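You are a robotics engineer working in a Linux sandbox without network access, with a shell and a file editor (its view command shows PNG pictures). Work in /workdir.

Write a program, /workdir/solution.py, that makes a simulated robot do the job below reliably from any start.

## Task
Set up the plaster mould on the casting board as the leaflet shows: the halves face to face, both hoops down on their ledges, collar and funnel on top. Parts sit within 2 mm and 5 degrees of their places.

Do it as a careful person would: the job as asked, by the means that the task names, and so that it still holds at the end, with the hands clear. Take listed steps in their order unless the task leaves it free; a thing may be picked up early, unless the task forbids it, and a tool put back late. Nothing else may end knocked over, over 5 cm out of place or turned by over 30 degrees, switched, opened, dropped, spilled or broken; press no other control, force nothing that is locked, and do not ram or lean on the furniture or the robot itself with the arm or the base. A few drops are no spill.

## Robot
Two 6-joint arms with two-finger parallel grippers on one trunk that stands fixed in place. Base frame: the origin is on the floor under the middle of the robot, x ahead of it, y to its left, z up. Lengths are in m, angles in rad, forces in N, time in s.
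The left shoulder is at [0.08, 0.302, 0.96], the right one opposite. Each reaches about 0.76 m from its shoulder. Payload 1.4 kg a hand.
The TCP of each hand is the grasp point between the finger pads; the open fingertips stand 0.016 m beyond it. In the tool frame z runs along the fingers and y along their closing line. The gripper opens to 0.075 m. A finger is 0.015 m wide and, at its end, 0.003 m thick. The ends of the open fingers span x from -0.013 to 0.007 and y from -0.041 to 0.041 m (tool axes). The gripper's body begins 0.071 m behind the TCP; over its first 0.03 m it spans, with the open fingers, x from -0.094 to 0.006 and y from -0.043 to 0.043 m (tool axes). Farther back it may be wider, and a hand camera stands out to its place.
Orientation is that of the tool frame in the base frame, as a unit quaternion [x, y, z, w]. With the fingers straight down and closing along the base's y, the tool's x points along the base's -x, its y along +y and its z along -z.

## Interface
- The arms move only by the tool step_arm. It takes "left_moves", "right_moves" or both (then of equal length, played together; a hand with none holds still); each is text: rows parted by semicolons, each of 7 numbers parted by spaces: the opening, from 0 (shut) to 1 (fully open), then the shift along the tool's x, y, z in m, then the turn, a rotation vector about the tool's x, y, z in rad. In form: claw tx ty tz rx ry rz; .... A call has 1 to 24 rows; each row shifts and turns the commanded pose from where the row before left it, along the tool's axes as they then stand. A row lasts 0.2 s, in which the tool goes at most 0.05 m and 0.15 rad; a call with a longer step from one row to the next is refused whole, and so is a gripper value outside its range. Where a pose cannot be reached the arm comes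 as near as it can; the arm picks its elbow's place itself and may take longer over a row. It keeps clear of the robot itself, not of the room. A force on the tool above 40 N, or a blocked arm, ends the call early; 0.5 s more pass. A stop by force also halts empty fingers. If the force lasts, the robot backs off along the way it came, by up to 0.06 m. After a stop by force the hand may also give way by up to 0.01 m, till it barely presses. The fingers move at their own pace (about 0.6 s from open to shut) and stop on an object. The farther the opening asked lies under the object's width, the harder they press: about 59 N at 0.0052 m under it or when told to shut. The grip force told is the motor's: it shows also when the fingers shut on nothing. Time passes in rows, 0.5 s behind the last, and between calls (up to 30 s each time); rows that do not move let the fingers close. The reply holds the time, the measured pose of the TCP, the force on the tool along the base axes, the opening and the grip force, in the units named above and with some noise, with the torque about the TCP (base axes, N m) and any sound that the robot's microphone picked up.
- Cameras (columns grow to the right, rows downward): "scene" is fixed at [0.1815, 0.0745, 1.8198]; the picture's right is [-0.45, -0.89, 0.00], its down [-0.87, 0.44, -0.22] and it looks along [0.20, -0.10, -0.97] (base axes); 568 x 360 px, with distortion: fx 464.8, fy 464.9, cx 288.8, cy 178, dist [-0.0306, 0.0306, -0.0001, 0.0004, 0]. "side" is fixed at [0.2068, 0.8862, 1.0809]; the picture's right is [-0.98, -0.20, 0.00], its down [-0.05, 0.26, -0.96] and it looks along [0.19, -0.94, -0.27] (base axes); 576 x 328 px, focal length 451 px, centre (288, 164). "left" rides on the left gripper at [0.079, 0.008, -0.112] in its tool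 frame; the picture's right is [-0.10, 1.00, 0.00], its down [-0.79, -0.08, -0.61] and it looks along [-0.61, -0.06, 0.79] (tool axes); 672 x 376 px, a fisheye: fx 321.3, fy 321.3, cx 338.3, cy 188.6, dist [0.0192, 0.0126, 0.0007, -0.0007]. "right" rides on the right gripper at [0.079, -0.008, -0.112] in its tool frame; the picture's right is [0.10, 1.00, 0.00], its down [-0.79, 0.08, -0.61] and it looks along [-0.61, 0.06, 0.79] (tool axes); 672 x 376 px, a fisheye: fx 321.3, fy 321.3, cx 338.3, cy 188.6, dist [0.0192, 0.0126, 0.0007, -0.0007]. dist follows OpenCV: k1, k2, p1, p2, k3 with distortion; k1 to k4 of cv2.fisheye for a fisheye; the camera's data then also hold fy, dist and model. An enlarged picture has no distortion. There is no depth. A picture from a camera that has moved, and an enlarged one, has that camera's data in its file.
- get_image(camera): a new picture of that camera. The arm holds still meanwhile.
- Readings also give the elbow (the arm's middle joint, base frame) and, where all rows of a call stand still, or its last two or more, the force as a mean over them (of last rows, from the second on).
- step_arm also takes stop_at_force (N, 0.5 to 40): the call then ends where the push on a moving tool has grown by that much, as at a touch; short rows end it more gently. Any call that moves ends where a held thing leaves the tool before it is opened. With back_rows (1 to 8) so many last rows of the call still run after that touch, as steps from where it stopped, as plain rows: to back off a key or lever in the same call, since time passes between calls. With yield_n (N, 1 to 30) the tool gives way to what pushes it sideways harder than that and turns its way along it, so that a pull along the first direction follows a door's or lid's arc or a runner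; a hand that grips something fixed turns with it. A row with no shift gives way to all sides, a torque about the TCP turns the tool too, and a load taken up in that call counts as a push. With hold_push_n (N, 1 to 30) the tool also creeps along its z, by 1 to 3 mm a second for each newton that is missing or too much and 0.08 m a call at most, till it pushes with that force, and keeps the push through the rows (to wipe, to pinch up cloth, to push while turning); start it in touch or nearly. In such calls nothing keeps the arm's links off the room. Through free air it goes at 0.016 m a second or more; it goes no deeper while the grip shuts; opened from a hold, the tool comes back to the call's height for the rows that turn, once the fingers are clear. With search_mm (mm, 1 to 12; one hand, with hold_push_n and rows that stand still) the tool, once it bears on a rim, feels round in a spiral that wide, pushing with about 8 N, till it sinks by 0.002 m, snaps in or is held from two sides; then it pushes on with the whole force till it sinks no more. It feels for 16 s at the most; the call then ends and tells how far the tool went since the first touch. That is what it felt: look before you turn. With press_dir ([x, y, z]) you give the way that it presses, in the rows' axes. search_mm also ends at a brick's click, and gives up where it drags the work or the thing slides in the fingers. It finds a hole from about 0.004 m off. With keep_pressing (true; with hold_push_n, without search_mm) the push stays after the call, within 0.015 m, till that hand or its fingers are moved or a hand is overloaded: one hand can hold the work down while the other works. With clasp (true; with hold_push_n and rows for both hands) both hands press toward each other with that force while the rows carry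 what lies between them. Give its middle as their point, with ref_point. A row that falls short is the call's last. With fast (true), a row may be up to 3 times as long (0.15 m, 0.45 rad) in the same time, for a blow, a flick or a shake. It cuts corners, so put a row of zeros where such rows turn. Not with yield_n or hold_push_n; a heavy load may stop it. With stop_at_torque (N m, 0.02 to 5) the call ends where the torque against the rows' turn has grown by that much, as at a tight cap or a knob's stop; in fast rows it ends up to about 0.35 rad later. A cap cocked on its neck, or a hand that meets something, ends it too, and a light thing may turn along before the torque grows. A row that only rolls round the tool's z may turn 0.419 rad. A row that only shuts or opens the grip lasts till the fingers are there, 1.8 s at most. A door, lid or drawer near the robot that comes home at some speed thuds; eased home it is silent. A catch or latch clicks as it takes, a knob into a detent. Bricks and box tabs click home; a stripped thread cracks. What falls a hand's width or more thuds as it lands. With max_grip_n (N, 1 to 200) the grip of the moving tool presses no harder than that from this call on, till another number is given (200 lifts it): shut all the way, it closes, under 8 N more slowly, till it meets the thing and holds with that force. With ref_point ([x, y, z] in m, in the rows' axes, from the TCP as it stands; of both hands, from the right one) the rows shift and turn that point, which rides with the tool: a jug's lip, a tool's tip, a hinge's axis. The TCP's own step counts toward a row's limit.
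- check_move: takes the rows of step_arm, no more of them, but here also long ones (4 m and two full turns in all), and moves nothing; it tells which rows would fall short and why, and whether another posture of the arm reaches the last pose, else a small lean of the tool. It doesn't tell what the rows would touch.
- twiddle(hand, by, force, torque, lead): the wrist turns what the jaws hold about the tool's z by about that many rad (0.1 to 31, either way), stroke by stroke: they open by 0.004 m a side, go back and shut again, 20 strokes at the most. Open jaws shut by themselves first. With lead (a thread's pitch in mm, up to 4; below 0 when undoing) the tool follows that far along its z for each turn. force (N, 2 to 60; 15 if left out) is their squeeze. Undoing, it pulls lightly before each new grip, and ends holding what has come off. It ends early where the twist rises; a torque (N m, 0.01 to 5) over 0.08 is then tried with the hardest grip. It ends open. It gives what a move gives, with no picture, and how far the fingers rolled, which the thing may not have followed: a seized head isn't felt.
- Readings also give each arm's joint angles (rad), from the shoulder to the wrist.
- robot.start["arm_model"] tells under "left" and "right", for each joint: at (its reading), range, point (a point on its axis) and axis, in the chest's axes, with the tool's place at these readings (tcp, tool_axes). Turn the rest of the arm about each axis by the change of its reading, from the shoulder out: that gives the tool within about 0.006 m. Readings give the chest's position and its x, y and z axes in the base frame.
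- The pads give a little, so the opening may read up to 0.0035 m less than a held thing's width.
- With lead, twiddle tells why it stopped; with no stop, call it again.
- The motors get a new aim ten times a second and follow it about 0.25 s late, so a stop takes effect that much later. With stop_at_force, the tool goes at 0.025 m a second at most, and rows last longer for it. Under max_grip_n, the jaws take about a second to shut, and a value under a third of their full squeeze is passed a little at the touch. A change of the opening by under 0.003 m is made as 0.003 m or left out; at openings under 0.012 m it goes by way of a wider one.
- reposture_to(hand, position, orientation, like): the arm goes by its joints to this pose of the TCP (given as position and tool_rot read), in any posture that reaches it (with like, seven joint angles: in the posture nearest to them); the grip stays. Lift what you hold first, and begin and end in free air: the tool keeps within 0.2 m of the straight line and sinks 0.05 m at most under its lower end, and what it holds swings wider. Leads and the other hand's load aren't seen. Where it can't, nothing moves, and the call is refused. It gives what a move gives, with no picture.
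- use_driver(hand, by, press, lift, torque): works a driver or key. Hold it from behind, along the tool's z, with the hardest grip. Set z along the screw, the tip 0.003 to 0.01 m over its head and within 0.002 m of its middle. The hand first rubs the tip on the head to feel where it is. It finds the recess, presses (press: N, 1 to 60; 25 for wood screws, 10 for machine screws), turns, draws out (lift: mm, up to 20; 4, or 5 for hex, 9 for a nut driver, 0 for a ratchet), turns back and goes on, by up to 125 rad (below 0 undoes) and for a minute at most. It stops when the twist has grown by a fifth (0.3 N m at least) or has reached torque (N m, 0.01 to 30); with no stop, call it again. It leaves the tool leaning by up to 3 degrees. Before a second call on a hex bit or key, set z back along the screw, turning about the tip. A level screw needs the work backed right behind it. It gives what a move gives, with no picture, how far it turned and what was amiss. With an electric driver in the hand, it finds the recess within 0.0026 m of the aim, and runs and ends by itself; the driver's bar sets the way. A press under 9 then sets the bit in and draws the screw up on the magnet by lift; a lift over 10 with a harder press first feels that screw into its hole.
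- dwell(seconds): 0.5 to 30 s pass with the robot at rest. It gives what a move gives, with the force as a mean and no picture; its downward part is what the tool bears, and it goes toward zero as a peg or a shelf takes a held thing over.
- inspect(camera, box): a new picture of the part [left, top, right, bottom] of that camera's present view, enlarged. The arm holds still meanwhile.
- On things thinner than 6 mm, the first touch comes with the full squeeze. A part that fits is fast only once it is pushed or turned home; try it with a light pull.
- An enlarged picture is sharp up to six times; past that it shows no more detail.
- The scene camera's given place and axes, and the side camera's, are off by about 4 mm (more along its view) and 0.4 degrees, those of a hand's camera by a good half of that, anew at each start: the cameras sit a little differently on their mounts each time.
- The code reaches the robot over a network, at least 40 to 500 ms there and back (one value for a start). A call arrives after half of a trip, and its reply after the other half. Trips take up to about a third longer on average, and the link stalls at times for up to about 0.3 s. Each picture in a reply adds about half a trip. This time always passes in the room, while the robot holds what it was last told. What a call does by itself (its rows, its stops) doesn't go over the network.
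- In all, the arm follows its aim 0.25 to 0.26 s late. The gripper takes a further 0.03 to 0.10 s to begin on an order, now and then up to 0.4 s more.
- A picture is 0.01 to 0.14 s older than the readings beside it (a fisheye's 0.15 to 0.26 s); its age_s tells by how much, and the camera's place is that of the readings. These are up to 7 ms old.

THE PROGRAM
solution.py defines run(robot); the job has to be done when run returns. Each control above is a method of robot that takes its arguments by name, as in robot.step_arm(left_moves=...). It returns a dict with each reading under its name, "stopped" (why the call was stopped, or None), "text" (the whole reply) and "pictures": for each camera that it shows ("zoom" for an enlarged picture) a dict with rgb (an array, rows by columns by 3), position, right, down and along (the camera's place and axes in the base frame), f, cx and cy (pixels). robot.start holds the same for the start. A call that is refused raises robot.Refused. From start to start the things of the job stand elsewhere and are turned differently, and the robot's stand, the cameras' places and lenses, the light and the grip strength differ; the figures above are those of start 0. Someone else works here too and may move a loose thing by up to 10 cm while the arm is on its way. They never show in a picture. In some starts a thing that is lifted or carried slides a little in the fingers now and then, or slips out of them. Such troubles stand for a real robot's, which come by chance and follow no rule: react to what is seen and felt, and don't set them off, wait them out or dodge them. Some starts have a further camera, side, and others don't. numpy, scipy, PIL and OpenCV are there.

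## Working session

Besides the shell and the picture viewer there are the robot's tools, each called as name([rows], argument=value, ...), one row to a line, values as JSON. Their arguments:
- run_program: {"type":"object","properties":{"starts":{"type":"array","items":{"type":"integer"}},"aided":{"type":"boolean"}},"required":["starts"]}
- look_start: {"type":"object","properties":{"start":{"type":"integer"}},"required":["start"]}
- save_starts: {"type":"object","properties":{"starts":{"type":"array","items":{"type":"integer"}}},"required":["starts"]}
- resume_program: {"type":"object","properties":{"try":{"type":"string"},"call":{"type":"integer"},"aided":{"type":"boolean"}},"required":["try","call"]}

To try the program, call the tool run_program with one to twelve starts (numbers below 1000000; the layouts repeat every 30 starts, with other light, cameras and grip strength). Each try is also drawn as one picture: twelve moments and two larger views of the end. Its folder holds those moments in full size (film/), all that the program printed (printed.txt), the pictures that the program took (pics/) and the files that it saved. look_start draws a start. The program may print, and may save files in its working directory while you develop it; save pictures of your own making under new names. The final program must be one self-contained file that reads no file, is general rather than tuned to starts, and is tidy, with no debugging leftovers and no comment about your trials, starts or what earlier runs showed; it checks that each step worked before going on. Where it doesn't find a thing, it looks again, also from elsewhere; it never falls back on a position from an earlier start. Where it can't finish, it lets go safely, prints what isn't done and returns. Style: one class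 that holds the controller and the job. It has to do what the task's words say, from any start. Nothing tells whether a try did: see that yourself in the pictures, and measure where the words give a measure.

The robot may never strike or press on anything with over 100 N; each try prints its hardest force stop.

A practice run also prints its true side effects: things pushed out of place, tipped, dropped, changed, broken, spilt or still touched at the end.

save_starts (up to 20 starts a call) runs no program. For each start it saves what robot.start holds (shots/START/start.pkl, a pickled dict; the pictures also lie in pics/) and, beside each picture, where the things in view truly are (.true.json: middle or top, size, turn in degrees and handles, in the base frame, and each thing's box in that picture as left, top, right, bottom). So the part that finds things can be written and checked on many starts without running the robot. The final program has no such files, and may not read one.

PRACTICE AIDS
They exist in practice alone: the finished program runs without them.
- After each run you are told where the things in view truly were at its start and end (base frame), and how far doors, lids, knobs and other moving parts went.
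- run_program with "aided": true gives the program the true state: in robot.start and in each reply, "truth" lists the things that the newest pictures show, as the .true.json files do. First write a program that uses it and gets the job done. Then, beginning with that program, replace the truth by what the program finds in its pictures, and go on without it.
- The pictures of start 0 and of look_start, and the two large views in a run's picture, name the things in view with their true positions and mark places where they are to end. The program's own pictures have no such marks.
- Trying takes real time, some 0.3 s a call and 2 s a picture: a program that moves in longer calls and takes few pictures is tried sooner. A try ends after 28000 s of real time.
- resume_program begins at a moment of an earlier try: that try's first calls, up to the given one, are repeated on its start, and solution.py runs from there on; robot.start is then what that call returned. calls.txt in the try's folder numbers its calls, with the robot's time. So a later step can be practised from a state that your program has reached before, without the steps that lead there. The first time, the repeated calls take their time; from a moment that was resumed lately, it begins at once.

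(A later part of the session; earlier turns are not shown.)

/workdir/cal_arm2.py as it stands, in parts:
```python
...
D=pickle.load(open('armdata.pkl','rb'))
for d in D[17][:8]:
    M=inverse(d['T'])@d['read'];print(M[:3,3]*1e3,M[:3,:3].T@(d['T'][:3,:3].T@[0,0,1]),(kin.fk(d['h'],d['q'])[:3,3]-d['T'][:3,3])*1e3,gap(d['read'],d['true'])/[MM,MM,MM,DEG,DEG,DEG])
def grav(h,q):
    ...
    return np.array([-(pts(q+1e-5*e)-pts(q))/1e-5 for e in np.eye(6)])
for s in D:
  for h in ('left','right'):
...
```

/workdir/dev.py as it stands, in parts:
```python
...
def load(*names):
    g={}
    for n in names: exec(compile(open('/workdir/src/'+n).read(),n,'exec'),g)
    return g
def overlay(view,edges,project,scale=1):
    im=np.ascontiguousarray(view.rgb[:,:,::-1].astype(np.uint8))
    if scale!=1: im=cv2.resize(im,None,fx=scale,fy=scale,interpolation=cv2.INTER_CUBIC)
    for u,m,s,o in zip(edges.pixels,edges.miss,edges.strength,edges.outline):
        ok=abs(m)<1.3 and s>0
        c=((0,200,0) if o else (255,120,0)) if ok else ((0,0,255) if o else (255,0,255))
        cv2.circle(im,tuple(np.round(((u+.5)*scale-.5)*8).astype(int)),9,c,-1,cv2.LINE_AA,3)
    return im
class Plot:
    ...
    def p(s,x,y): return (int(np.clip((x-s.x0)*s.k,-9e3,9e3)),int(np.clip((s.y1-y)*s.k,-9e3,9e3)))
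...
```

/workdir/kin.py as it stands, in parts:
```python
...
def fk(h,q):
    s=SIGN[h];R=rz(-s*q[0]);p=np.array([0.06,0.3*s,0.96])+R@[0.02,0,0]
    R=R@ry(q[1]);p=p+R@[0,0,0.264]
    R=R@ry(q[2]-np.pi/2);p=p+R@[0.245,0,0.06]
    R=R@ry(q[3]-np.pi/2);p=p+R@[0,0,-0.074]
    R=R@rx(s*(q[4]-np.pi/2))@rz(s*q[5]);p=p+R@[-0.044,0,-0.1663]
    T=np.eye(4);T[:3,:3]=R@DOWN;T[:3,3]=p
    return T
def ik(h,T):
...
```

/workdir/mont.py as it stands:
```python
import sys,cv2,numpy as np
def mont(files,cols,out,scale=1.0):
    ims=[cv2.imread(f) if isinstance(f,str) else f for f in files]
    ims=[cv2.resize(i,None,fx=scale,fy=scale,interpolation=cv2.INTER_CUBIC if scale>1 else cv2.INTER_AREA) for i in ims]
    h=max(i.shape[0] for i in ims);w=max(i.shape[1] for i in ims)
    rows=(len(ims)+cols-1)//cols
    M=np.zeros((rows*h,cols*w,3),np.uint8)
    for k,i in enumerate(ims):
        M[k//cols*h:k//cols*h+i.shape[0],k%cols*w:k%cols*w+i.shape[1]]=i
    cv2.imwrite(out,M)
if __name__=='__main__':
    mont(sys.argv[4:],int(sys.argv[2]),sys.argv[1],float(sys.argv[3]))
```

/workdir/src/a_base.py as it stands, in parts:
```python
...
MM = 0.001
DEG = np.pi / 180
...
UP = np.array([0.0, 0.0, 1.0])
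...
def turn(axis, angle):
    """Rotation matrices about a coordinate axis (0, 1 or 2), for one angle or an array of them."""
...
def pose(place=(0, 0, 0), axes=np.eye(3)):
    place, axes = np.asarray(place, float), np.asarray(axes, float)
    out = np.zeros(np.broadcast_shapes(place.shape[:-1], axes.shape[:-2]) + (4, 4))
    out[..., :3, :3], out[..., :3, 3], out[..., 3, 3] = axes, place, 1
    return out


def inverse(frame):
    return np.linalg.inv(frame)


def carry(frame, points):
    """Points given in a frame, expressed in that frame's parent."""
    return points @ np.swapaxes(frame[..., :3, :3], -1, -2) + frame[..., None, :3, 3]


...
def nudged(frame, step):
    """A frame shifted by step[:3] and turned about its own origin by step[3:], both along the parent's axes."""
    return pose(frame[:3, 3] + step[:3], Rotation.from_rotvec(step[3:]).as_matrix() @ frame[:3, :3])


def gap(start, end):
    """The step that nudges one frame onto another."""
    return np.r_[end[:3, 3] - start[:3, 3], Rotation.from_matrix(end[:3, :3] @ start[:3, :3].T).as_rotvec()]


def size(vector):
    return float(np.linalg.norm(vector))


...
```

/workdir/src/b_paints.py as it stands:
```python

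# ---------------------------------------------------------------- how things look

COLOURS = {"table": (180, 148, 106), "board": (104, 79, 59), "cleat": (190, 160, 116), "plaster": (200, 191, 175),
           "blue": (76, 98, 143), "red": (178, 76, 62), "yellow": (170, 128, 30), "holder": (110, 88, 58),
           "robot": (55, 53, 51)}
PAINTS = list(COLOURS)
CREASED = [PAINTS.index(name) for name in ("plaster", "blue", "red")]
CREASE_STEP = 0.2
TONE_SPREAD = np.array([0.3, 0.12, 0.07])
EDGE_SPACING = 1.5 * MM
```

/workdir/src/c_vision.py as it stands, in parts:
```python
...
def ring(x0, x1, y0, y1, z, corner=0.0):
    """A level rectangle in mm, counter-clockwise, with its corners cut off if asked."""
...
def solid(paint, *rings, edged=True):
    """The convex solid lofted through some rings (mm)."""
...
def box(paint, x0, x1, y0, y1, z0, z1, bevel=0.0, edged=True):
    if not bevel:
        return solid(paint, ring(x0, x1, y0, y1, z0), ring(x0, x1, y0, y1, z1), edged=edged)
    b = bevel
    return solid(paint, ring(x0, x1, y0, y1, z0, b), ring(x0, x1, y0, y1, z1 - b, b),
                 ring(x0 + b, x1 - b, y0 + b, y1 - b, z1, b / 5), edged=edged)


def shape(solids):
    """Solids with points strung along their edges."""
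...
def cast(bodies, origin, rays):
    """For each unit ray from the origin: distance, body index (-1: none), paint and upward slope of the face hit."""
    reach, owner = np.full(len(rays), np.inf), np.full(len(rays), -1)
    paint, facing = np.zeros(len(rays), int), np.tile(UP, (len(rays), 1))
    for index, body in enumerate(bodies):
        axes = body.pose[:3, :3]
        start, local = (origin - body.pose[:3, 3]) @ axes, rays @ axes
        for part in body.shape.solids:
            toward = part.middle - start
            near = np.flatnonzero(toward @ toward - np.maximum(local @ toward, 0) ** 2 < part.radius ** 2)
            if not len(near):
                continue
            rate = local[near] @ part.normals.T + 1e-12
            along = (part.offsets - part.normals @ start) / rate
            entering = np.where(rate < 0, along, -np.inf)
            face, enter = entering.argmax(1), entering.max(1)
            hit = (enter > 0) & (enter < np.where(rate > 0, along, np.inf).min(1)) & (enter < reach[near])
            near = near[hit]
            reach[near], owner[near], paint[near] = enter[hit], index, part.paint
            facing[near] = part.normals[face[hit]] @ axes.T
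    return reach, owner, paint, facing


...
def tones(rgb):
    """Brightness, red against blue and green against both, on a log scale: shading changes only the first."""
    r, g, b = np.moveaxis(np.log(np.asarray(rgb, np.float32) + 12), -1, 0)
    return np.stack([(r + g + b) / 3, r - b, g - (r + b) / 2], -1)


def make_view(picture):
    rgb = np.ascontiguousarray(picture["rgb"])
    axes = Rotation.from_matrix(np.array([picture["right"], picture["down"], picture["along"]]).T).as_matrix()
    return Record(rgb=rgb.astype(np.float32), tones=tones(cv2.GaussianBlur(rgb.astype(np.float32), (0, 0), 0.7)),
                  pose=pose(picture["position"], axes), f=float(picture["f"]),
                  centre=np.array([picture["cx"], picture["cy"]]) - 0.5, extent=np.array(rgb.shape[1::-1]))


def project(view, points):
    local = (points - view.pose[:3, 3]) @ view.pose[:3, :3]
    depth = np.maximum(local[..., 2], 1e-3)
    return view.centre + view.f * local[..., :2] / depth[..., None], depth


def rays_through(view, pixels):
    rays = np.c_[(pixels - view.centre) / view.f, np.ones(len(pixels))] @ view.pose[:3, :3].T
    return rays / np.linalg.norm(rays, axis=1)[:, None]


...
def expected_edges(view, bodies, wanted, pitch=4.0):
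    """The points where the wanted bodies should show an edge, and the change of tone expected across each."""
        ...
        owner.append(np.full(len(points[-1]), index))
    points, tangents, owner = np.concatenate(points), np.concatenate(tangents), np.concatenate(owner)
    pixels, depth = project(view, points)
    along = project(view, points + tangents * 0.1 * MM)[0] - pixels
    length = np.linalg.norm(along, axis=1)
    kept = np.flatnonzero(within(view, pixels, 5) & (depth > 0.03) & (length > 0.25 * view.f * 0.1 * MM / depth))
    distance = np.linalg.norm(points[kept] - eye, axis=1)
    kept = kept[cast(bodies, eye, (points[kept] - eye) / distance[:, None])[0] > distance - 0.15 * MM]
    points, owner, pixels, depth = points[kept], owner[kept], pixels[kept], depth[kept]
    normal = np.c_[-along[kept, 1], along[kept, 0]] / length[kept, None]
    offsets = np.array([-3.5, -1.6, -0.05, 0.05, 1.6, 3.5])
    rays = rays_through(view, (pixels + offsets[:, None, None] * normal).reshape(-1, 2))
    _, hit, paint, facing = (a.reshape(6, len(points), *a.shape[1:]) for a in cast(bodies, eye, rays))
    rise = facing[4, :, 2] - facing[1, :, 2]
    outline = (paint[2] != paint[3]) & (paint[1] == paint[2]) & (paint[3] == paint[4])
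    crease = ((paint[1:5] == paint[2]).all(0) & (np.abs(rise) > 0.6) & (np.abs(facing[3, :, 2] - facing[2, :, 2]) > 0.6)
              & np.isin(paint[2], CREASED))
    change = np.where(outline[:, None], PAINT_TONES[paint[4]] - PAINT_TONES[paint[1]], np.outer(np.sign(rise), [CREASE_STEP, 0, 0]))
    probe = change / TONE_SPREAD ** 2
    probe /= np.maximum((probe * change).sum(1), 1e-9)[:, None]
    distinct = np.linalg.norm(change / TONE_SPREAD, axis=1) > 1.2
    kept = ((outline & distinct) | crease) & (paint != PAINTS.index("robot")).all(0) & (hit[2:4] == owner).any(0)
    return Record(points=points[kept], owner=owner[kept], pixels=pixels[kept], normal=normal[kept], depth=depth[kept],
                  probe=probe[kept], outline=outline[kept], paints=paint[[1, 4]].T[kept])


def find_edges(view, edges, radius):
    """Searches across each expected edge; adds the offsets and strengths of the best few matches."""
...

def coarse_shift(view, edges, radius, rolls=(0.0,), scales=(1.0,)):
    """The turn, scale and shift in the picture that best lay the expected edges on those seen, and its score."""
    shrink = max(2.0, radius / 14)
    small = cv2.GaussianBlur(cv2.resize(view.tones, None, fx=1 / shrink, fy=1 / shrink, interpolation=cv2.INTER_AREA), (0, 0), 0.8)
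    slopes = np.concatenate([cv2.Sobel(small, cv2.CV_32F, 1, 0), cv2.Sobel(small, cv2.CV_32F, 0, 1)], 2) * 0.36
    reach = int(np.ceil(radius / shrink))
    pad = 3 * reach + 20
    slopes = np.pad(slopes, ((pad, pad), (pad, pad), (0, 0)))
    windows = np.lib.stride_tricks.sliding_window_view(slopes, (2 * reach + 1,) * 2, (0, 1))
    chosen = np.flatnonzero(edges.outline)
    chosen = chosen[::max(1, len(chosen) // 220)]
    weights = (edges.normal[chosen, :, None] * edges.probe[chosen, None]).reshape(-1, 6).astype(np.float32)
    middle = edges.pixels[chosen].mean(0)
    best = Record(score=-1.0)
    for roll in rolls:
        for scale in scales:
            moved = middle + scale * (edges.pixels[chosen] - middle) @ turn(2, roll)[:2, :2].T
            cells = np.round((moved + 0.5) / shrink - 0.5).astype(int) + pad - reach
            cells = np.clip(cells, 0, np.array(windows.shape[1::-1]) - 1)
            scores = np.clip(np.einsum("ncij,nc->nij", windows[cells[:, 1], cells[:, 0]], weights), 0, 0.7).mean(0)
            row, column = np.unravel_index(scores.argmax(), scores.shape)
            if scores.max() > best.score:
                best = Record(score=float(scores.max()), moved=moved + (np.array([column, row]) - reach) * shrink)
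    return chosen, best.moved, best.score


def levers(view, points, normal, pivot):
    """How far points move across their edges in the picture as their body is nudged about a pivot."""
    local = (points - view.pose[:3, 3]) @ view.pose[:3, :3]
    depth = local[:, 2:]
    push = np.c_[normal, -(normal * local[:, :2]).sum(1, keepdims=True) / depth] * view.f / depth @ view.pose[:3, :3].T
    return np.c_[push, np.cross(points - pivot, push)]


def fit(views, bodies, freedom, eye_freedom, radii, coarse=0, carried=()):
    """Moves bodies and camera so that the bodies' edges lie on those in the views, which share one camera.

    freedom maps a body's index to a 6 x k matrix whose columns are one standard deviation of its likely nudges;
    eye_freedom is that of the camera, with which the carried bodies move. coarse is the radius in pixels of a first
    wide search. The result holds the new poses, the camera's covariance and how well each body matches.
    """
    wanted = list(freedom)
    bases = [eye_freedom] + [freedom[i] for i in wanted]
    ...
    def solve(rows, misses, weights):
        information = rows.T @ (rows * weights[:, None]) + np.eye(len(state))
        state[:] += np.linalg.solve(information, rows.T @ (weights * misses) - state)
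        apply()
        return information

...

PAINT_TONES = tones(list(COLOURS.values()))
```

View /tmp/b.png

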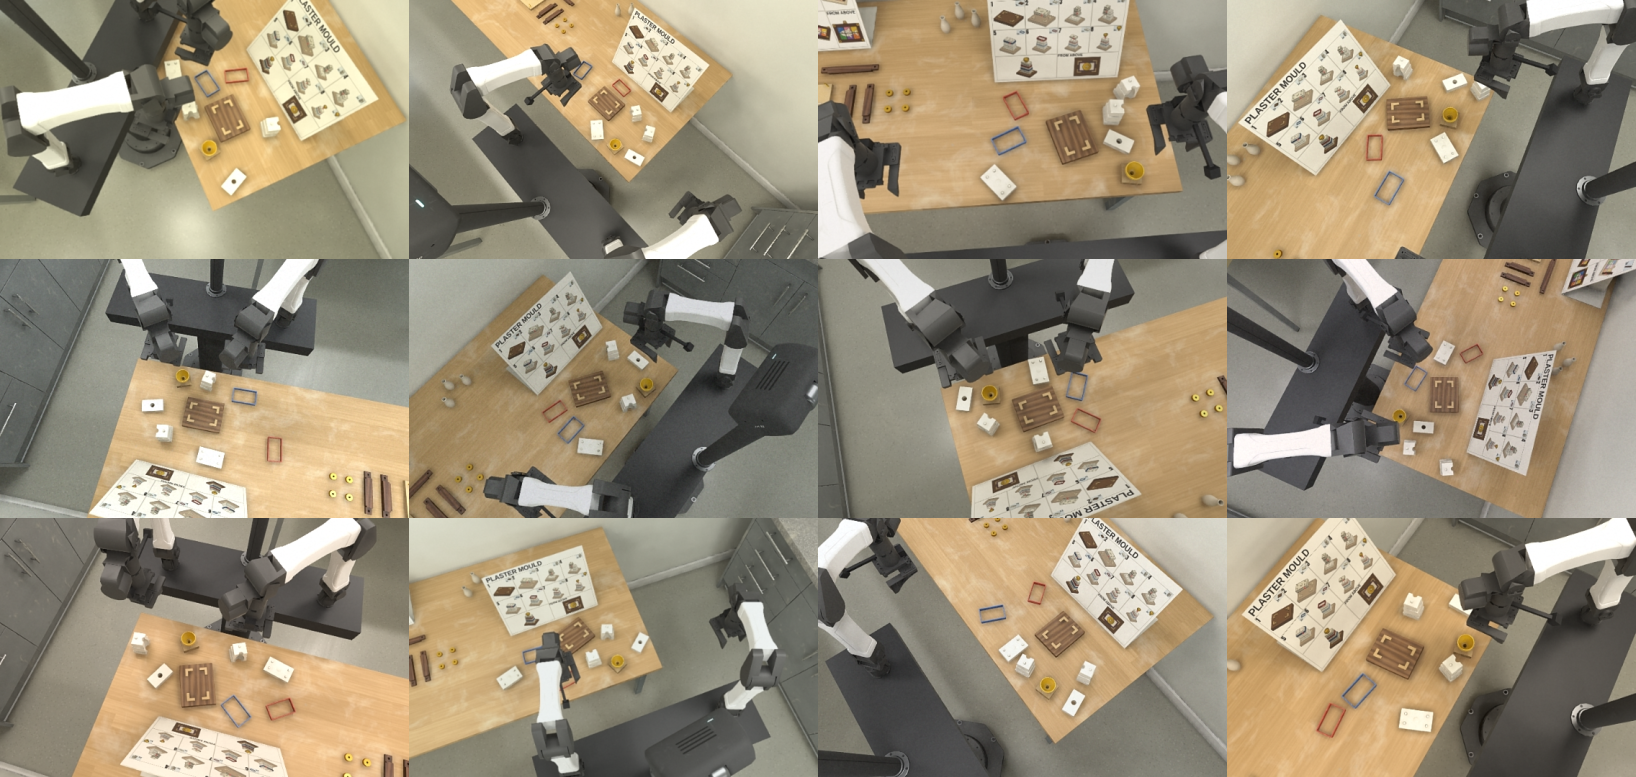

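```bash
cd /workdir && cat > cal_arm3.py <<'E'
exec(open('cal_arm2.py').read().split('for s in D:')[0].replace("for d in D[17][:8]:","for d in []:"))
for s in D:
  for h in ('left','right'):
    X=[d for d in D[s] if d['h']==h and d['sup']>.7]
    if len(X)<12: continue
    Mm=np.mean([inverse(d['T'])@d['read'] for d in X],0);Mm[:3,:3]=Rotation.from_matrix(Mm[:3,:3]).as_matrix()
    for d in X:
        T=kin.fk(h,d['q']);d['dp']=d['T'][:3,3]-T[:3,3];T[:3,3]=d['T'][:3,3];d['qq']=kin.ik(h,T)[0];d['g']=grav(h,d['qq']);d['e']=kin.ik(h,d['cmd'])[0]-d['qq']
    print(s,h,'fk-read',np.mean([d['dp'] for d in X],0)*1e3,np.std([d['dp'] for d in X],0)*1e3,'lag abs med',np.median(np.abs([d['e'] for d in X]),0)*1e3,'g',np.mean([d['g'] for d in X],0))
    for mode in ('off+g+base','off+g','off+g+bl','off+g+bl+sg'):
        m=mode.split('+')
        def res(x,pr=True):
            o=[]
            for d in X:
                dq=x[:6]*DEG+x[6:12]*d['g']*1e-3+('sg' in m)*x[24:30]*np.tanh(d['g']/.05)*1e-3+('bl' in m)*x[30:36]*np.clip(d['e']/.004,-1,1)*1e-3
                C=pose(x[12:15]*MM*('base' in m),Rotation.from_rotvec(x[15:18]*DEG*('base' in m)).as_matrix())@kin.fk(h,d['qq']+dq)@nudged(Mm,x[18:24]*[MM,MM,MM,DEG,DEG,DEG])
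                o.append(gap(C,d['true'])/[MM,MM,MM,.2*DEG,.2*DEG,.2*DEG])
            return np.r_[np.ravel(o),x/np.r_[[3]*6,[10]*6,[1]*3,[.1]*3,[4]*3,[.3]*3,[10]*12]] if pr else np.array(o)
        x=least_squares(res,np.zeros(36)).x;r=res(x,False)
        print('   ',mode,'rms',r[:,:3].std(0),r[:,3:].std(0)*.2,*(('g',x[7:11],'bl',x[30:36],'sg',x[24:30]) if 'sg' in m else ('off',x[:6]) if mode=='off+g' else ()))
E
python3 cal_arm3.py; python3 -c "
import pickle,numpy as np
np.set_printoptions(suppress=True,linewidth=200,precision=3)
for s in range(0,30,2):
    r=pickle.load(open(f'shots/{s}/start.pkl','rb'))
    print(s,r['chest position'],r['left_position'],r['right_position'],r['pictures']['scene']['position'],r['pictures']['scene']['rgb'].shape, r['pictures']['left']['rgb'].shape)
print(r.keys());print(r['pictures']['scene'].keys())
"
```

```text
9 right fk-read [ 0.04  0.08 -0.05] [0.18 0.3  0.35] lag abs med [ 4.39 11.69  8.42  4.96  7.84  8.93] g [ 0.   10.23  4.8  -0.06  0.02 -0.  ]
    off+g+base rms [0.76 0.73 0.47] [0.09 0.12 0.19]
    off+g rms [0.86 0.88 0.46] [0.1  0.12 0.19] off [ 0.5   1.76 -1.38  0.69  3.    1.13]
    off+g+bl rms [0.72 0.63 0.38] [0.08 0.1  0.09]
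    off+g+bl+sg rms [0.72 0.64 0.35] [0.08 0.1  0.09] g [-0.21 -0.65  6.48  1.08] bl [-2.98 -0.85 -0.67 -0.33 -0.75 -0.66] sg [-0.    0.85 -0.68  2.33  1.63 -3.73]
17 left fk-read [ 0.08 -0.03  0.  ] [0.18 0.24 0.22] lag abs med [ 4.62 11.45  9.36  5.87  6.71  7.97] g [ 0.    9.16  4.74 -0.08 -0.03 -0.  ]
    off+g+base rms [0.58 1.13 0.37] [0.1  0.08 0.14]
    off+g rms [0.73 2.04 0.67] [0.15 0.08 0.14] off [-0.87  2.67 -3.37  3.49  1.17 -2.09]
    off+g+bl rms [0.43 1.57 0.64] [0.15 0.09 0.11]
    off+g+bl+sg rms [0.42 1.55 0.69] [0.14 0.09 0.1 ] g [-0.37  0.6   4.89 -1.06] bl [-3.76 -0.31  0.71  0.38 -0.77 -1.4 ] sg [-0.    1.62 -1.73  1.74  1.33  7.93]
17 right fk-read [ 0.07  0.03 -0.01] [0.27 0.22 0.34] lag abs med [ 3.52 12.34  4.83  2.79  6.37  6.95] g [ 0.   10.11  4.83 -0.01  0.03 -0.  ]
    off+g+base rms [0.87 0.8  0.55] [0.09 0.14 0.15]
    off+g rms [1.5  2.88 1.23] [0.24 0.21 0.16] off [ 2.11 -3.24  0.18 -5.55  1.76  2.77]
    off+g+bl rms [1.36 2.88 1.21] [0.25 0.2  0.11]
    off+g+bl+sg rms [1.34 2.89 1.16] [0.22 0.21 0.11] g [ 0.46 17.12  5.04  1.43] bl [-1.67  0.27  1.54  0.2  -0.12 -0.62] sg [-0.   -1.85 -0.11  2.97  6.87 -0.51]
29 left fk-read [-0.12 -0.02 -0.09] [0.22 0.23 0.29] lag abs med [ 4.51 13.35  5.89  4.15  5.97  9.66] g [ 0.    9.37  4.75 -0.08 -0.05 -0.  ]
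    off+g+base rms [0.7  0.77 0.57] [0.1  0.1  0.13]
    off+g rms [0.72 0.9  0.62] [0.13 0.1  0.12] off [ 0.16 -1.43  0.88 -1.64 -0.19  0.29]
    off+g+bl rms [0.6  0.62 0.43] [0.11 0.06 0.04]
    off+g+bl+sg rms [0.59 0.63 0.44] [0.11 0.07 0.04] g [1.63 1.31 4.28 0.32] bl [-2.43 -1.3   0.05 -1.8  -0.42 -0.28] sg [-0.   -0.98  0.79  1.16 -0.04 -0.01]
29 right fk-read [ 0.05 -0.09  0.03] [0.2  0.29 0.22] lag abs med [ 4.98 12.59 10.31  5.8   6.35  7.39] g [ 0.    9.88  4.81 -0.01  0.01 -0.  ]
    off+g+base rms [0.59 0.74 0.63] [0.14 0.09 0.19]
    off+g rms [0.93 1.   0.79] [0.21 0.18 0.19] off [ 0.34 -0.69 -2.02 -0.72 -0.17 -3.51]
    off+g+bl rms [0.73 0.9  0.7 ] [0.18 0.15 0.08]
    off+g+bl+sg rms [0.71 0.93 0.67] [0.17 0.15 0.08] g [ 1.34  3.09  6.53 -0.59] bl [-3.87 -0.88 -2.55 -0.56 -0.8  -0.5 ] sg [ 0.   -0.33 -0.22  1.47  3.22 -1.12]
0 [0.0001, 0.0002, 0.9599] [0.3046, 0.3229, 1.0271] [0.3035, -0.3893, 0.9904] [0.181 0.074 1.82 ] (360, 568, 3) (376, 672, 3)
2 [0.0, -0.0, 0.9599] [0.3007, 0.2569, 0.9708] [0.2988, -0.4062, 0.9675] [ 0.204 -0.188  1.799] (360, 568, 3) (376, 672, 3)
4 [0.0001, -0.0001, 0.96] [0.2997, 0.1446, 1.0249] [0.3196, -0.101, 0.9765] [0.667 0.236 1.716] (360, 568, 3) (376, 672, 3)
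6 [-0.0, 0.0001, 0.96] [0.2982, 0.1519, 0.9713] [0.3199, -0.0967, 0.9714] [0.697 0.112 1.707] (360, 568, 3) (376, 672, 3)
8 [-0.0001, -0.0001, 0.96] [0.2795, 0.189, 1.0322] [0.2641, -0.0659, 0.9757] [ 0.245 -0.174  1.694] (360, 568, 3) (376, 672, 3)
10 [0.0, 0.0, 0.9598] [0.2683, 0.4528, 0.9751] [0.291, -0.1654, 1.0146] [0.082 0.333 2.07 ] (360, 568, 3) (376, 672, 3)
12 [-0.0001, 0.0001, 0.9601] [0.2943, 0.1577, 1.0146] [0.3051, -0.1333, 1.0101] [ 0.509 -0.048  1.77 ] (360, 568, 3) (376, 672, 3)
14 [0.0001, 0.0, 0.96] [0.3119, 0.1152, 0.9762] [0.2926, -0.1594, 1.0259] [ 0.577 -0.096  1.739] (360, 568, 3) (376, 672, 3)
16 [0.0001, -0.0, 0.9599] [0.3191, 0.0984, 0.9766] [0.2732, -0.1876, 1.0316] [0.479 0.057 1.759] (360, 568, 3) (376, 672, 3)
18 [-0.0001, 0.0001, 0.96] [0.3467, 0.232, 0.975] [0.2888, -0.4165, 0.9725] [0.022 0.155 2.148] (360, 568, 3) (376, 672, 3)
20 [-0.0, -0.0, 0.9599] [0.3428, 0.2, 0.9763] [0.3199, -0.0989, 0.9758] [0.685 0.024 1.707] (360, 568, 3) (376, 672, 3)
22 [0.0001, 0.0002, 0.96] [0.2424, 0.4856, 0.9744] [0.2781, -0.4371, 0.9711] [ 0.252 -0.234  1.851] (360, 568, 3) (376, 672, 3)
24 [-0.0, 0.0001, 0.96] [0.2644, 0.0746, 0.9766] [0.3193, -0.2298, 1.0119] [ 0.586 -0.042  1.726] (360, 568, 3) (376, 672, 3)
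26 [-0.0001, 0.0001, 0.9601] [0.2509, 0.4732, 0.9748] [0.2651, -0.0701, 0.9761] [0.264 0.303 1.754] (360, 568, 3) (376, 672, 3)
28 [-0.0, 0.0, 0.9601] [0.293, 0.4167, 0.9684] [0.3585, -0.2329, 0.9713] [0.165 0.1   1.805] (360, 568, 3) (376, 672, 3)
dict_keys(['stopped', 'text', 't', 'left_position', 'left_tool_rot', 'left_wrist_force', 'left_torque', 'left_grip_width', 'left_grip_force', 'left_joint angles', 'left_elbow', 'right_position', 'right_tool_rot', 'right_wrist_force', 'right_torque', 'right_grip_width', 'right_grip_force', 'right_joint angles', 'right_elbow', 'chest position', 'chest axes', 'pictures', 'arm_model'])
dict_keys(['position', 'right', 'down', 'along', 'f', 'cx', 'cy', 'fy', 'dist', 'model', 'age_s', 'rgb'])
```

```bash
cd /workdir
python3 - <<'E'
from dev import *
globals().update(load('a_base.py','b_paints.py','c_vision.py'))
V={s:make_view(pickle.load(open(f'runs/009_start{s}/scene.pkl','rb'))[0]) for s in (9,17,23,29)}
O={9:(0,0),17:(738,0),23:(0,464),29:(738,464)}
def ray(s,u): return V[s].pose[:3,3],rays_through(V[s],(np.array([u],float)-O[s])/1.3)[0]
def tri(*obs):
    A=np.zeros((3,3));b=np.zeros(3)
    for s,u in obs:
        o,d=ray(s,u);M=np.eye(3)-np.outer(d,d);A+=M;b+=M@o
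    return np.linalg.solve(A,b)
np.set_printoptions(precision=3)
print('front right',tri((17,(905,132)),(23,(300,540)),(9,(591,133)),(29,(836,608))))
print('front left',tri((17,(1310,193)),(23,(676,770))))
print('back right',tri((17,(935,51)),(23,(357,487)),(9,(707,201))))
def plane(s,u,z):
    o,d=ray(s,u);return o+d*(z-o[2])/d[2]
for s,pts in {9:[(189,253,.75),(298,97,.75),(55,159,1.015)],17:[(968,403,.75),(1186,383,.75)],23:[(230,754,.75),(396,893,.75),(101,791,1.015)],29:[(1121,604,.75),(1307,725,.75),(1404,597,1.015)]}.items():
    P=[plane(s,p[:2],p[2]) for p in pts];d=P[1]-P[0];n=np.cross(UP,d/size(d))
    print(s,size(d),(P[0]+P[1])/2,np.degrees(np.arctan2(d[1],d[0])),[( (p-(P[0]+P[1])/2)@d/size(d),(p-P[0])@n) for p in P[2:]])
E
```

```text
front right [ 0.295 -0.102  1.332]
front left [0.243 0.363 1.02 ]
back right [-0.085 -0.468  0.811]
9 0.4167629071487747 [ 0.706 -0.024  0.75 ] -82.23591115147151 [(np.float64(-0.2138247100482004), np.float64(0.14808461325323796))]
17 0.422902101931855 [0.604 0.031 0.75 ] 105.30764991817645 []
23 0.42252550986382775 [ 0.611 -0.056  0.75 ] 89.04665775523648 [(np.float64(-0.21048799068666588), np.float64(-0.1471396105800515))]
29 0.4274277245835166 [ 0.674 -0.022  0.75 ] -73.84945689080661 [(np.float64(0.21337275399553265), np.float64(0.13175646738311128))]
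```

```bash
cd /workdir && python3 - <<'E'
from dev import *
globals().update(load('a_base.py','b_paints.py','c_vision.py'))
V={s:make_view(pickle.load(open(f'runs/009_start{s}/scene.pkl','rb'))[0]) for s in (9,17,23,29)}
O={9:(0,0),17:(738,0),23:(0,464),29:(738,464)}
def ray(s,u): return V[s].pose[:3,3],rays_through(V[s],(np.array([u],float)-O[s])/1.3)[0]
np.set_printoptions(precision=3)
def plane(s,u,z):
    o,d=ray(s,u);return o+d*(z-o[2])/d[2]
for z in (0.86,0.89):
  for s,pts in {9:[(591,133),(707,201),(580,388)],17:[(905,132),(935,51),(1313,101),(1310,193),(1119,85)],23:[(300,540),(357,487),(676,770),(522,575)],29:[(836,608),(843,874)]}.items():
    print(z,s,[plane(s,p,z)[:2] for p in pts])
print(plane(17,(915,149),0.82),plane(17,(1308,209),0.82))
E
```

```text
0.86 9 [array([ 0.163, -0.447]), array([-0.077, -0.443]), array([-0.045, -0.012])]
0.86 17 [array([ 0.158, -0.434]), array([-0.066, -0.441]), array([-0.081,  0.424]), array([0.15 , 0.423]), array([-0.047, -0.005])]
0.86 23 [array([ 0.172, -0.428]), array([-0.019, -0.42 ]), array([0.155, 0.427]), array([-0.038,  0.001])]
0.86 29 [array([0.157, 0.425]), array([-0.038, -0.   ])]
0.89 9 [array([ 0.164, -0.424]), array([-0.068, -0.42 ]), array([-0.037, -0.003])]
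0.89 17 [array([ 0.175, -0.415]), array([-0.041, -0.422]), array([-0.055,  0.413]), array([0.167, 0.412]), array([-0.023, -0.001])]
0.89 23 [array([ 0.188, -0.408]), array([ 0.004, -0.401]), array([0.171, 0.415]), array([-0.014,  0.005])]
0.89 29 [array([0.159, 0.401]), array([-0.03 , -0.011])]
[ 0.173 -0.422  0.82 ] [0.165 0.434 0.82 ]
```

```bash
cd /workdir && python3 - <<'E'
import re
s=open('src/c_vision.py').read()
a=s.index('def coarse_shift');b=s.index('def levers');c=s.index('def fit(')
new_fit='''def fit(view, bodies, free, prior, radii, coarse=0):
    """Nudges the camera and the free bodies until their edges lie on those in the picture.

    prior is the joint covariance of the nudges of the camera and of each free body; radii are the successive search
    distances in pixels, and coarse that of a first wide search. The result holds the new poses, the share of each
    body's edges that was found, and the terms (pull, firmness) of a Kalman update in those nudges.
    """
    view, bodies = Record(**vars(view)), [Record(shape=b.shape, pose=b.pose) for b in bodies]
    movers = [view] + [bodies[i] for i in free]
    before = [mover.pose for mover in movers]
    result = Record(nudges=np.zeros(len(prior)), pull=np.zeros(len(prior)), firmness=np.zeros(prior.shape))

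    def attach(edges):
        edges.slot = np.argmax(edges.owner[:, None] == np.array(free), axis=1) + 1
        frames = inverse(np.array([mover.pose for mover in movers]))[edges.slot]
        edges.local = carry(frames, edges.points[:, None])[:, 0]

    def linearise(edges, normal):
        frames = np.array([mover.pose for mover in movers])[edges.slot]
        points, rows = carry(frames, edges.local[:, None])[:, 0], np.zeros((len(normal), len(movers), 6))
        rows[:, 0] = -levers(view, points, normal, view.pose[:3, 3])
        rows[np.arange(len(rows)), edges.slot] = levers(view, points, normal, frames[:, :3, 3])
        return project(view, points)[0], rows.reshape(len(rows), -1)

    def solve(rows, misses, weights):
        information = rows.T @ (rows * weights[:, None])
        damping = inverse(np.eye(len(prior)) + information @ prior)
        result.pull = damping @ (rows.T @ (weights * misses) + information @ result.nudges)
        result.firmness, result.nudges = damping @ information, prior @ result.pull
        for mover, frame, step in zip(movers, before, result.nudges.reshape(-1, 6)):
            mover.pose = nudged(frame, step)

    edges = expected_edges(view, bodies, free)
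    if coarse and edges.outline.sum() > 15:
        chosen, goal = coarse_shift(view, edges, coarse)
        edges = Record(points=edges.points[chosen], owner=edges.owner[chosen])
        attach(edges)
        for _ in range(3):
            (pixels, across), (_, down) = (linearise(edges, np.tile(axis, (len(goal), 1))) for axis in np.eye(2))
            solve(np.r_[across, down], (goal - pixels).T.ravel(), np.full(2 * len(goal), 1 / 900))
    for number, radius in enumerate(radii):
        if number or coarse:
            edges = expected_edges(view, bodies, free)
        edges.found = np.zeros(len(edges.points), bool)
        if not len(edges.points):
            break
        find_edges(view, edges, radius)
        attach(edges)
        for slack in np.geomspace(radius * 0.7, max(0.8, radius * 0.2), 6):
            pixels, rows = linearise(edges, edges.normal)
            misses = edges.offsets - ((pixels - edges.pixels) * edges.normal).sum(1)[:, None]
            belief = edges.strengths / (1 + (misses / slack) ** 2) ** 2
            pick = (np.arange(len(belief)), belief.argmax(1))
            solve(rows, misses[pick], belief[pick] * np.where(edges.outline, 1, 0.4) / (2 + slack ** 2))
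            edges.found = (np.abs(misses[pick]) < 1.3) & (edges.strengths[pick] > 0)
    outlines, creases = ([edges.found[(edges.owner == i) & (edges.outline == kind)] for i in free] for kind in (True, False))
    result.edges, result.eye, result.poses = edges, view.pose, [mover.pose for mover in movers[1:]]
    result.counts = np.array([len(found) for found in outlines])
    result.supports = np.array([found.sum() / (len(found) + 3) for found in outlines])
    result.creases = np.array([found.sum() / (len(found) + 10) for found in creases])
    result.covariance = prior - prior @ result.firmness @ prior
    return result
'''
new_coarse='''def coarse_shift(view, edges, radius):
    """Some of the expected edges, and their pixels after the turn, scaling and shift that best lays them on those seen."""
    shrink = max(2.0, radius / 14)
    small = cv2.resize(view.tones, None, fx=1 / shrink, fy=1 / shrink, interpolation=cv2.INTER_AREA)
    small = cv2.GaussianBlur(small, (0, 0), 0.8)
    slopes = np.concatenate([cv2.Sobel(small, cv2.CV_32F, 1, 0), cv2.Sobel(small, cv2.CV_32F, 0, 1)], 2) * 0.36
    reach = int(np.ceil(radius / shrink))
    pad = 3 * reach + 20
    slopes = np.pad(slopes, ((pad, pad), (pad, pad), (0, 0)))
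    windows = np.lib.stride_tricks.sliding_window_view(slopes, (2 * reach + 1,) * 2, (0, 1))
    chosen = np.flatnonzero(edges.outline)
    chosen = chosen[::max(1, len(chosen) // 220)]
    weights = (edges.normal[chosen, :, None] * edges.probe[chosen, None]).reshape(-1, 6).astype(np.float32)
    middle = edges.pixels[chosen].mean(0)
    best, goal = -1.0, None
    for roll in np.arange(-(radius // 18), radius // 18 + 1) * 0.035:
        for scale in (1.0,) if radius < 30 else (0.95, 1.0, 1.05):
            moved = middle + scale * (edges.pixels[chosen] - middle) @ turn(2, roll)[:2, :2].T
            cells = np.round((moved + 0.5) / shrink - 0.5).astype(int) + pad - reach
            cells = np.clip(cells, 0, np.array(windows.shape[1::-1]) - 1)
            scores = np.clip(np.einsum("ncij,nc->nij", windows[cells[:, 1], cells[:, 0]], weights), 0, 0.7).mean(0)
            if scores.max() > best:
                row, column = np.unravel_index(scores.argmax(), scores.shape)
                best, goal = scores.max(), moved + (np.array([column, row]) - reach) * shrink
    return chosen, goal


'''
s=s[:a]+new_coarse+s[b:c]+new_fit+'''

PAINT_TONES = tones(list(COLOURS.values()))
'''
s=s.replace('(paint != PAINTS.index("robot")).all(0)','(paint != PAINTS.index("unknown")).all(0)')
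s=s.replace('paint, facing = np.zeros(len(rays), int), np.tile(UP, (len(rays), 1))','paint, facing = np.full(len(rays), PAINTS.index("unknown")), np.tile(UP, (len(rays), 1))')
s=s.replace('distance, body index (-1: none), paint and upward slope of the face hit.','the distance, body (-1: none), paint and normal of the first face it hits.')
s=s.replace(', outline=outline[kept], paints=paint[[1, 4]].T[kept])',', outline=outline[kept])').replace('normal=normal[kept], depth=depth[kept],','normal=normal[kept],').replace('points, owner, pixels, depth = points[kept], owner[kept], pixels[kept], depth[kept]','points, owner, pixels = points[kept], owner[kept], pixels[kept]')
open('src/c_vision.py','w').write(s)
s=open('src/b_paints.py').read()
s=s.replace('"robot": (55, 53, 51)}','"paper": (195, 186, 166), "finger": (55, 53, 51), "unknown": (115, 114, 104)}')
open('src/b_paints.py','w').write(s)
E
cat > cal_fing2.py <<'E'
from dev import *
from mont import mont
from scipy.optimize import least_squares
globals().update(load('a_base.py','b_paints.py','c_vision.py'))
MT={'left':pose([.0794,.0078,-.1119],Rotation.from_rotvec([-0.4964,-0.5474,1.6015]).as_matrix()),'right':pose([.0795,-.0078,-.1111],Rotation.from_rotvec([-0.5335,-0.4837,1.4153]).as_matrix())}
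# mean silhouettes from the start pictures of all starts (undistorted)
def undist(p):
    K=np.array([[p['f'],0,p['cx']-.5],[0,p['fy'],p['cy']-.5],[0,0,1]]);N=np.array([[450,0,335.5],[0,450,335.5],[0,0,1]])
    m=cv2.fisheye.initUndistortRectifyMap(K,np.array(p['dist'][:4]),np.eye(3),N,(672,672),cv2.CV_32FC1)
    q=dict(p);q.update(rgb=cv2.remap(p['rgb'],*m,cv2.INTER_CUBIC),f=450,cx=336,cy=336);return q
def fing(x):
    S=[]
    for k in (1,-1):
        R=lambda x0,x1,t,z:ring(x0,x1,*sorted((k*37.5,k*(37.5+t))),z)
        r=[R(x[0],x[1],x[2],x[3]),R(x[4],7,x[5],5),R(x[6],7,x[7],-10),R(x[8],7,x[9],-42)]
        S+=[solid('finger',r[0],r[1]),solid('finger',r[1],r[2]),solid('finger',r[2],r[3])]
    S.append(box('unknown',-96,10,-70,70,-110,-62,edged=False))
    f=shape(S);k=f.points[:,2]>-.038;f.points,f.tangents=f.points[k],f.tangents[k]
    return f
V=[]
for s in range(30):
    r=pickle.load(open(f'shots/{s}/start.pkl','rb'))
    for h in MT:
        p=r['pictures'][h];v=make_view(undist(p))
        T=pose(r[h+'_position'],Rotation.from_quat(r[h+'_tool_rot']).as_matrix());v.M=inverse(T)@v.pose;v.h=h;V.append(v)
for h in MT:
    M=np.array([v.M for v in V if v.h==h]);MT[h]=pose(M[:,:3,3].mean(0),Rotation.from_matrix(M[:,:3,:3]).mean().as_matrix())
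    print(h,M[:,:3,3].mean(0)*1e3,M[:,:3,3].std(0)*1e3,Rotation.from_matrix(M[:,:3,:3]).mean().as_rotvec()*1e3,Rotation.from_matrix(M[:,:3,:3]).as_rotvec().std(0)*1e3)
back=Record(shape=shape([box('table',-900,900,-900,900,200,210,edged=False)]),pose=np.eye(4))
x=np.array([-5.5,6,3,15.3,-12,4.8,-22.5,7.3,-46,19.5])
prior=np.diag(np.r_[[3*MM]*3,[.25*DEG]*3,np.zeros(6)]**2)
for it in range(4):
    R=[]
    for v in V:
        v.pose=MT[v.h];r=fit(v,[back,Record(shape=fing(x),pose=np.eye(4))],[1],prior,[9,5,3],coarse=17);r.v=v
        if r.supports[0]>.5:R.append(r)
    print(len(R),'sup',np.round(np.percentile([r.supports[0] for r in R],[10,50,90]),2),*[(h,np.mean([r.nudges[:6] for r in R if r.v.h==h],0)*1e3) for h in MT],np.std([r.nudges[:6] for r in R],0)*1e3)
    # residual by region, mm outward
    acc=[]
    for r in R:
        e=r.edges;k=e.strengths[:,0]>0;w=Record(**vars(r.v));w.pose=r.eye
        d=np.linalg.norm(e.points-r.eye[:3,3],axis=1);out=np.sign(e.probe[:,0])
        acc.append(np.c_[e.points*1e3,e.offsets[:,0]*out*d/450*1e3][k])
    A=np.concatenate(acc)
    for nm,k in (('inner',(np.abs(A[:,1])<37.6)&(A[:,0]<0)),('outer',(np.abs(A[:,1])>38)&(A[:,0]>5))):
        print('  ',nm,[round(float(np.median(A[k&(A[:,2]>z)&(A[:,2]<z+5),3])),2) for z in range(-40,15,5)])
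    print('   tip',np.median(A[A[:,2]>x[3]-.01,3]))
    break
ims=[]
for r in R[:3]:
    r.edges.miss=np.where(r.edges.found,0,5);r.edges.strength=r.edges.found;ims.append(overlay(r.v,r.edges,project)[230:560])
cv2.imwrite('/tmp/a.png',np.vstack(ims))
E
python3 cal_fing2.py
```

```text
left [  79.41    7.71 -111.94] [0.89 0.77 0.26] [-496.43 -547.51 1601.43] [1.21 1.37 1.17]
right [  79.51   -7.86 -111.09] [0.6  0.72 0.17] [-533.51 -483.92 1415.6 ] [1.73 1.13 1.04]
60 sup [0.74 0.83 0.89] ('left', array([ 0.76,  0.06,  1.06, -0.15,  1.18,  0.13])) ('right', array([ 0.99, -0.19, -0.09, -0.39,  0.85,  0.16])) [1.98 1.62 2.24 0.78 0.49 0.62]
   inner [nan, -0.15, -0.31, -0.16, -0.09, -0.0, 0.0, 0.21, 0.19, -0.06, -0.34]
   outer [0.4, 0.26, 0.15, -0.01, -0.1, -0.16, -0.12, -0.16, -0.19, -0.11, 0.21]
   tip -0.04589521152877947
numpy/_core/fromnumeric.py:3860: RuntimeWarning: Mean of empty slice.
  return _methods._mean(a, axis=axis, dtype=dtype,
numpy/_core/_methods.py:144: RuntimeWarning: invalid value encountered in scalar divide
  ret = ret.dtype.type(ret / rcount)
```

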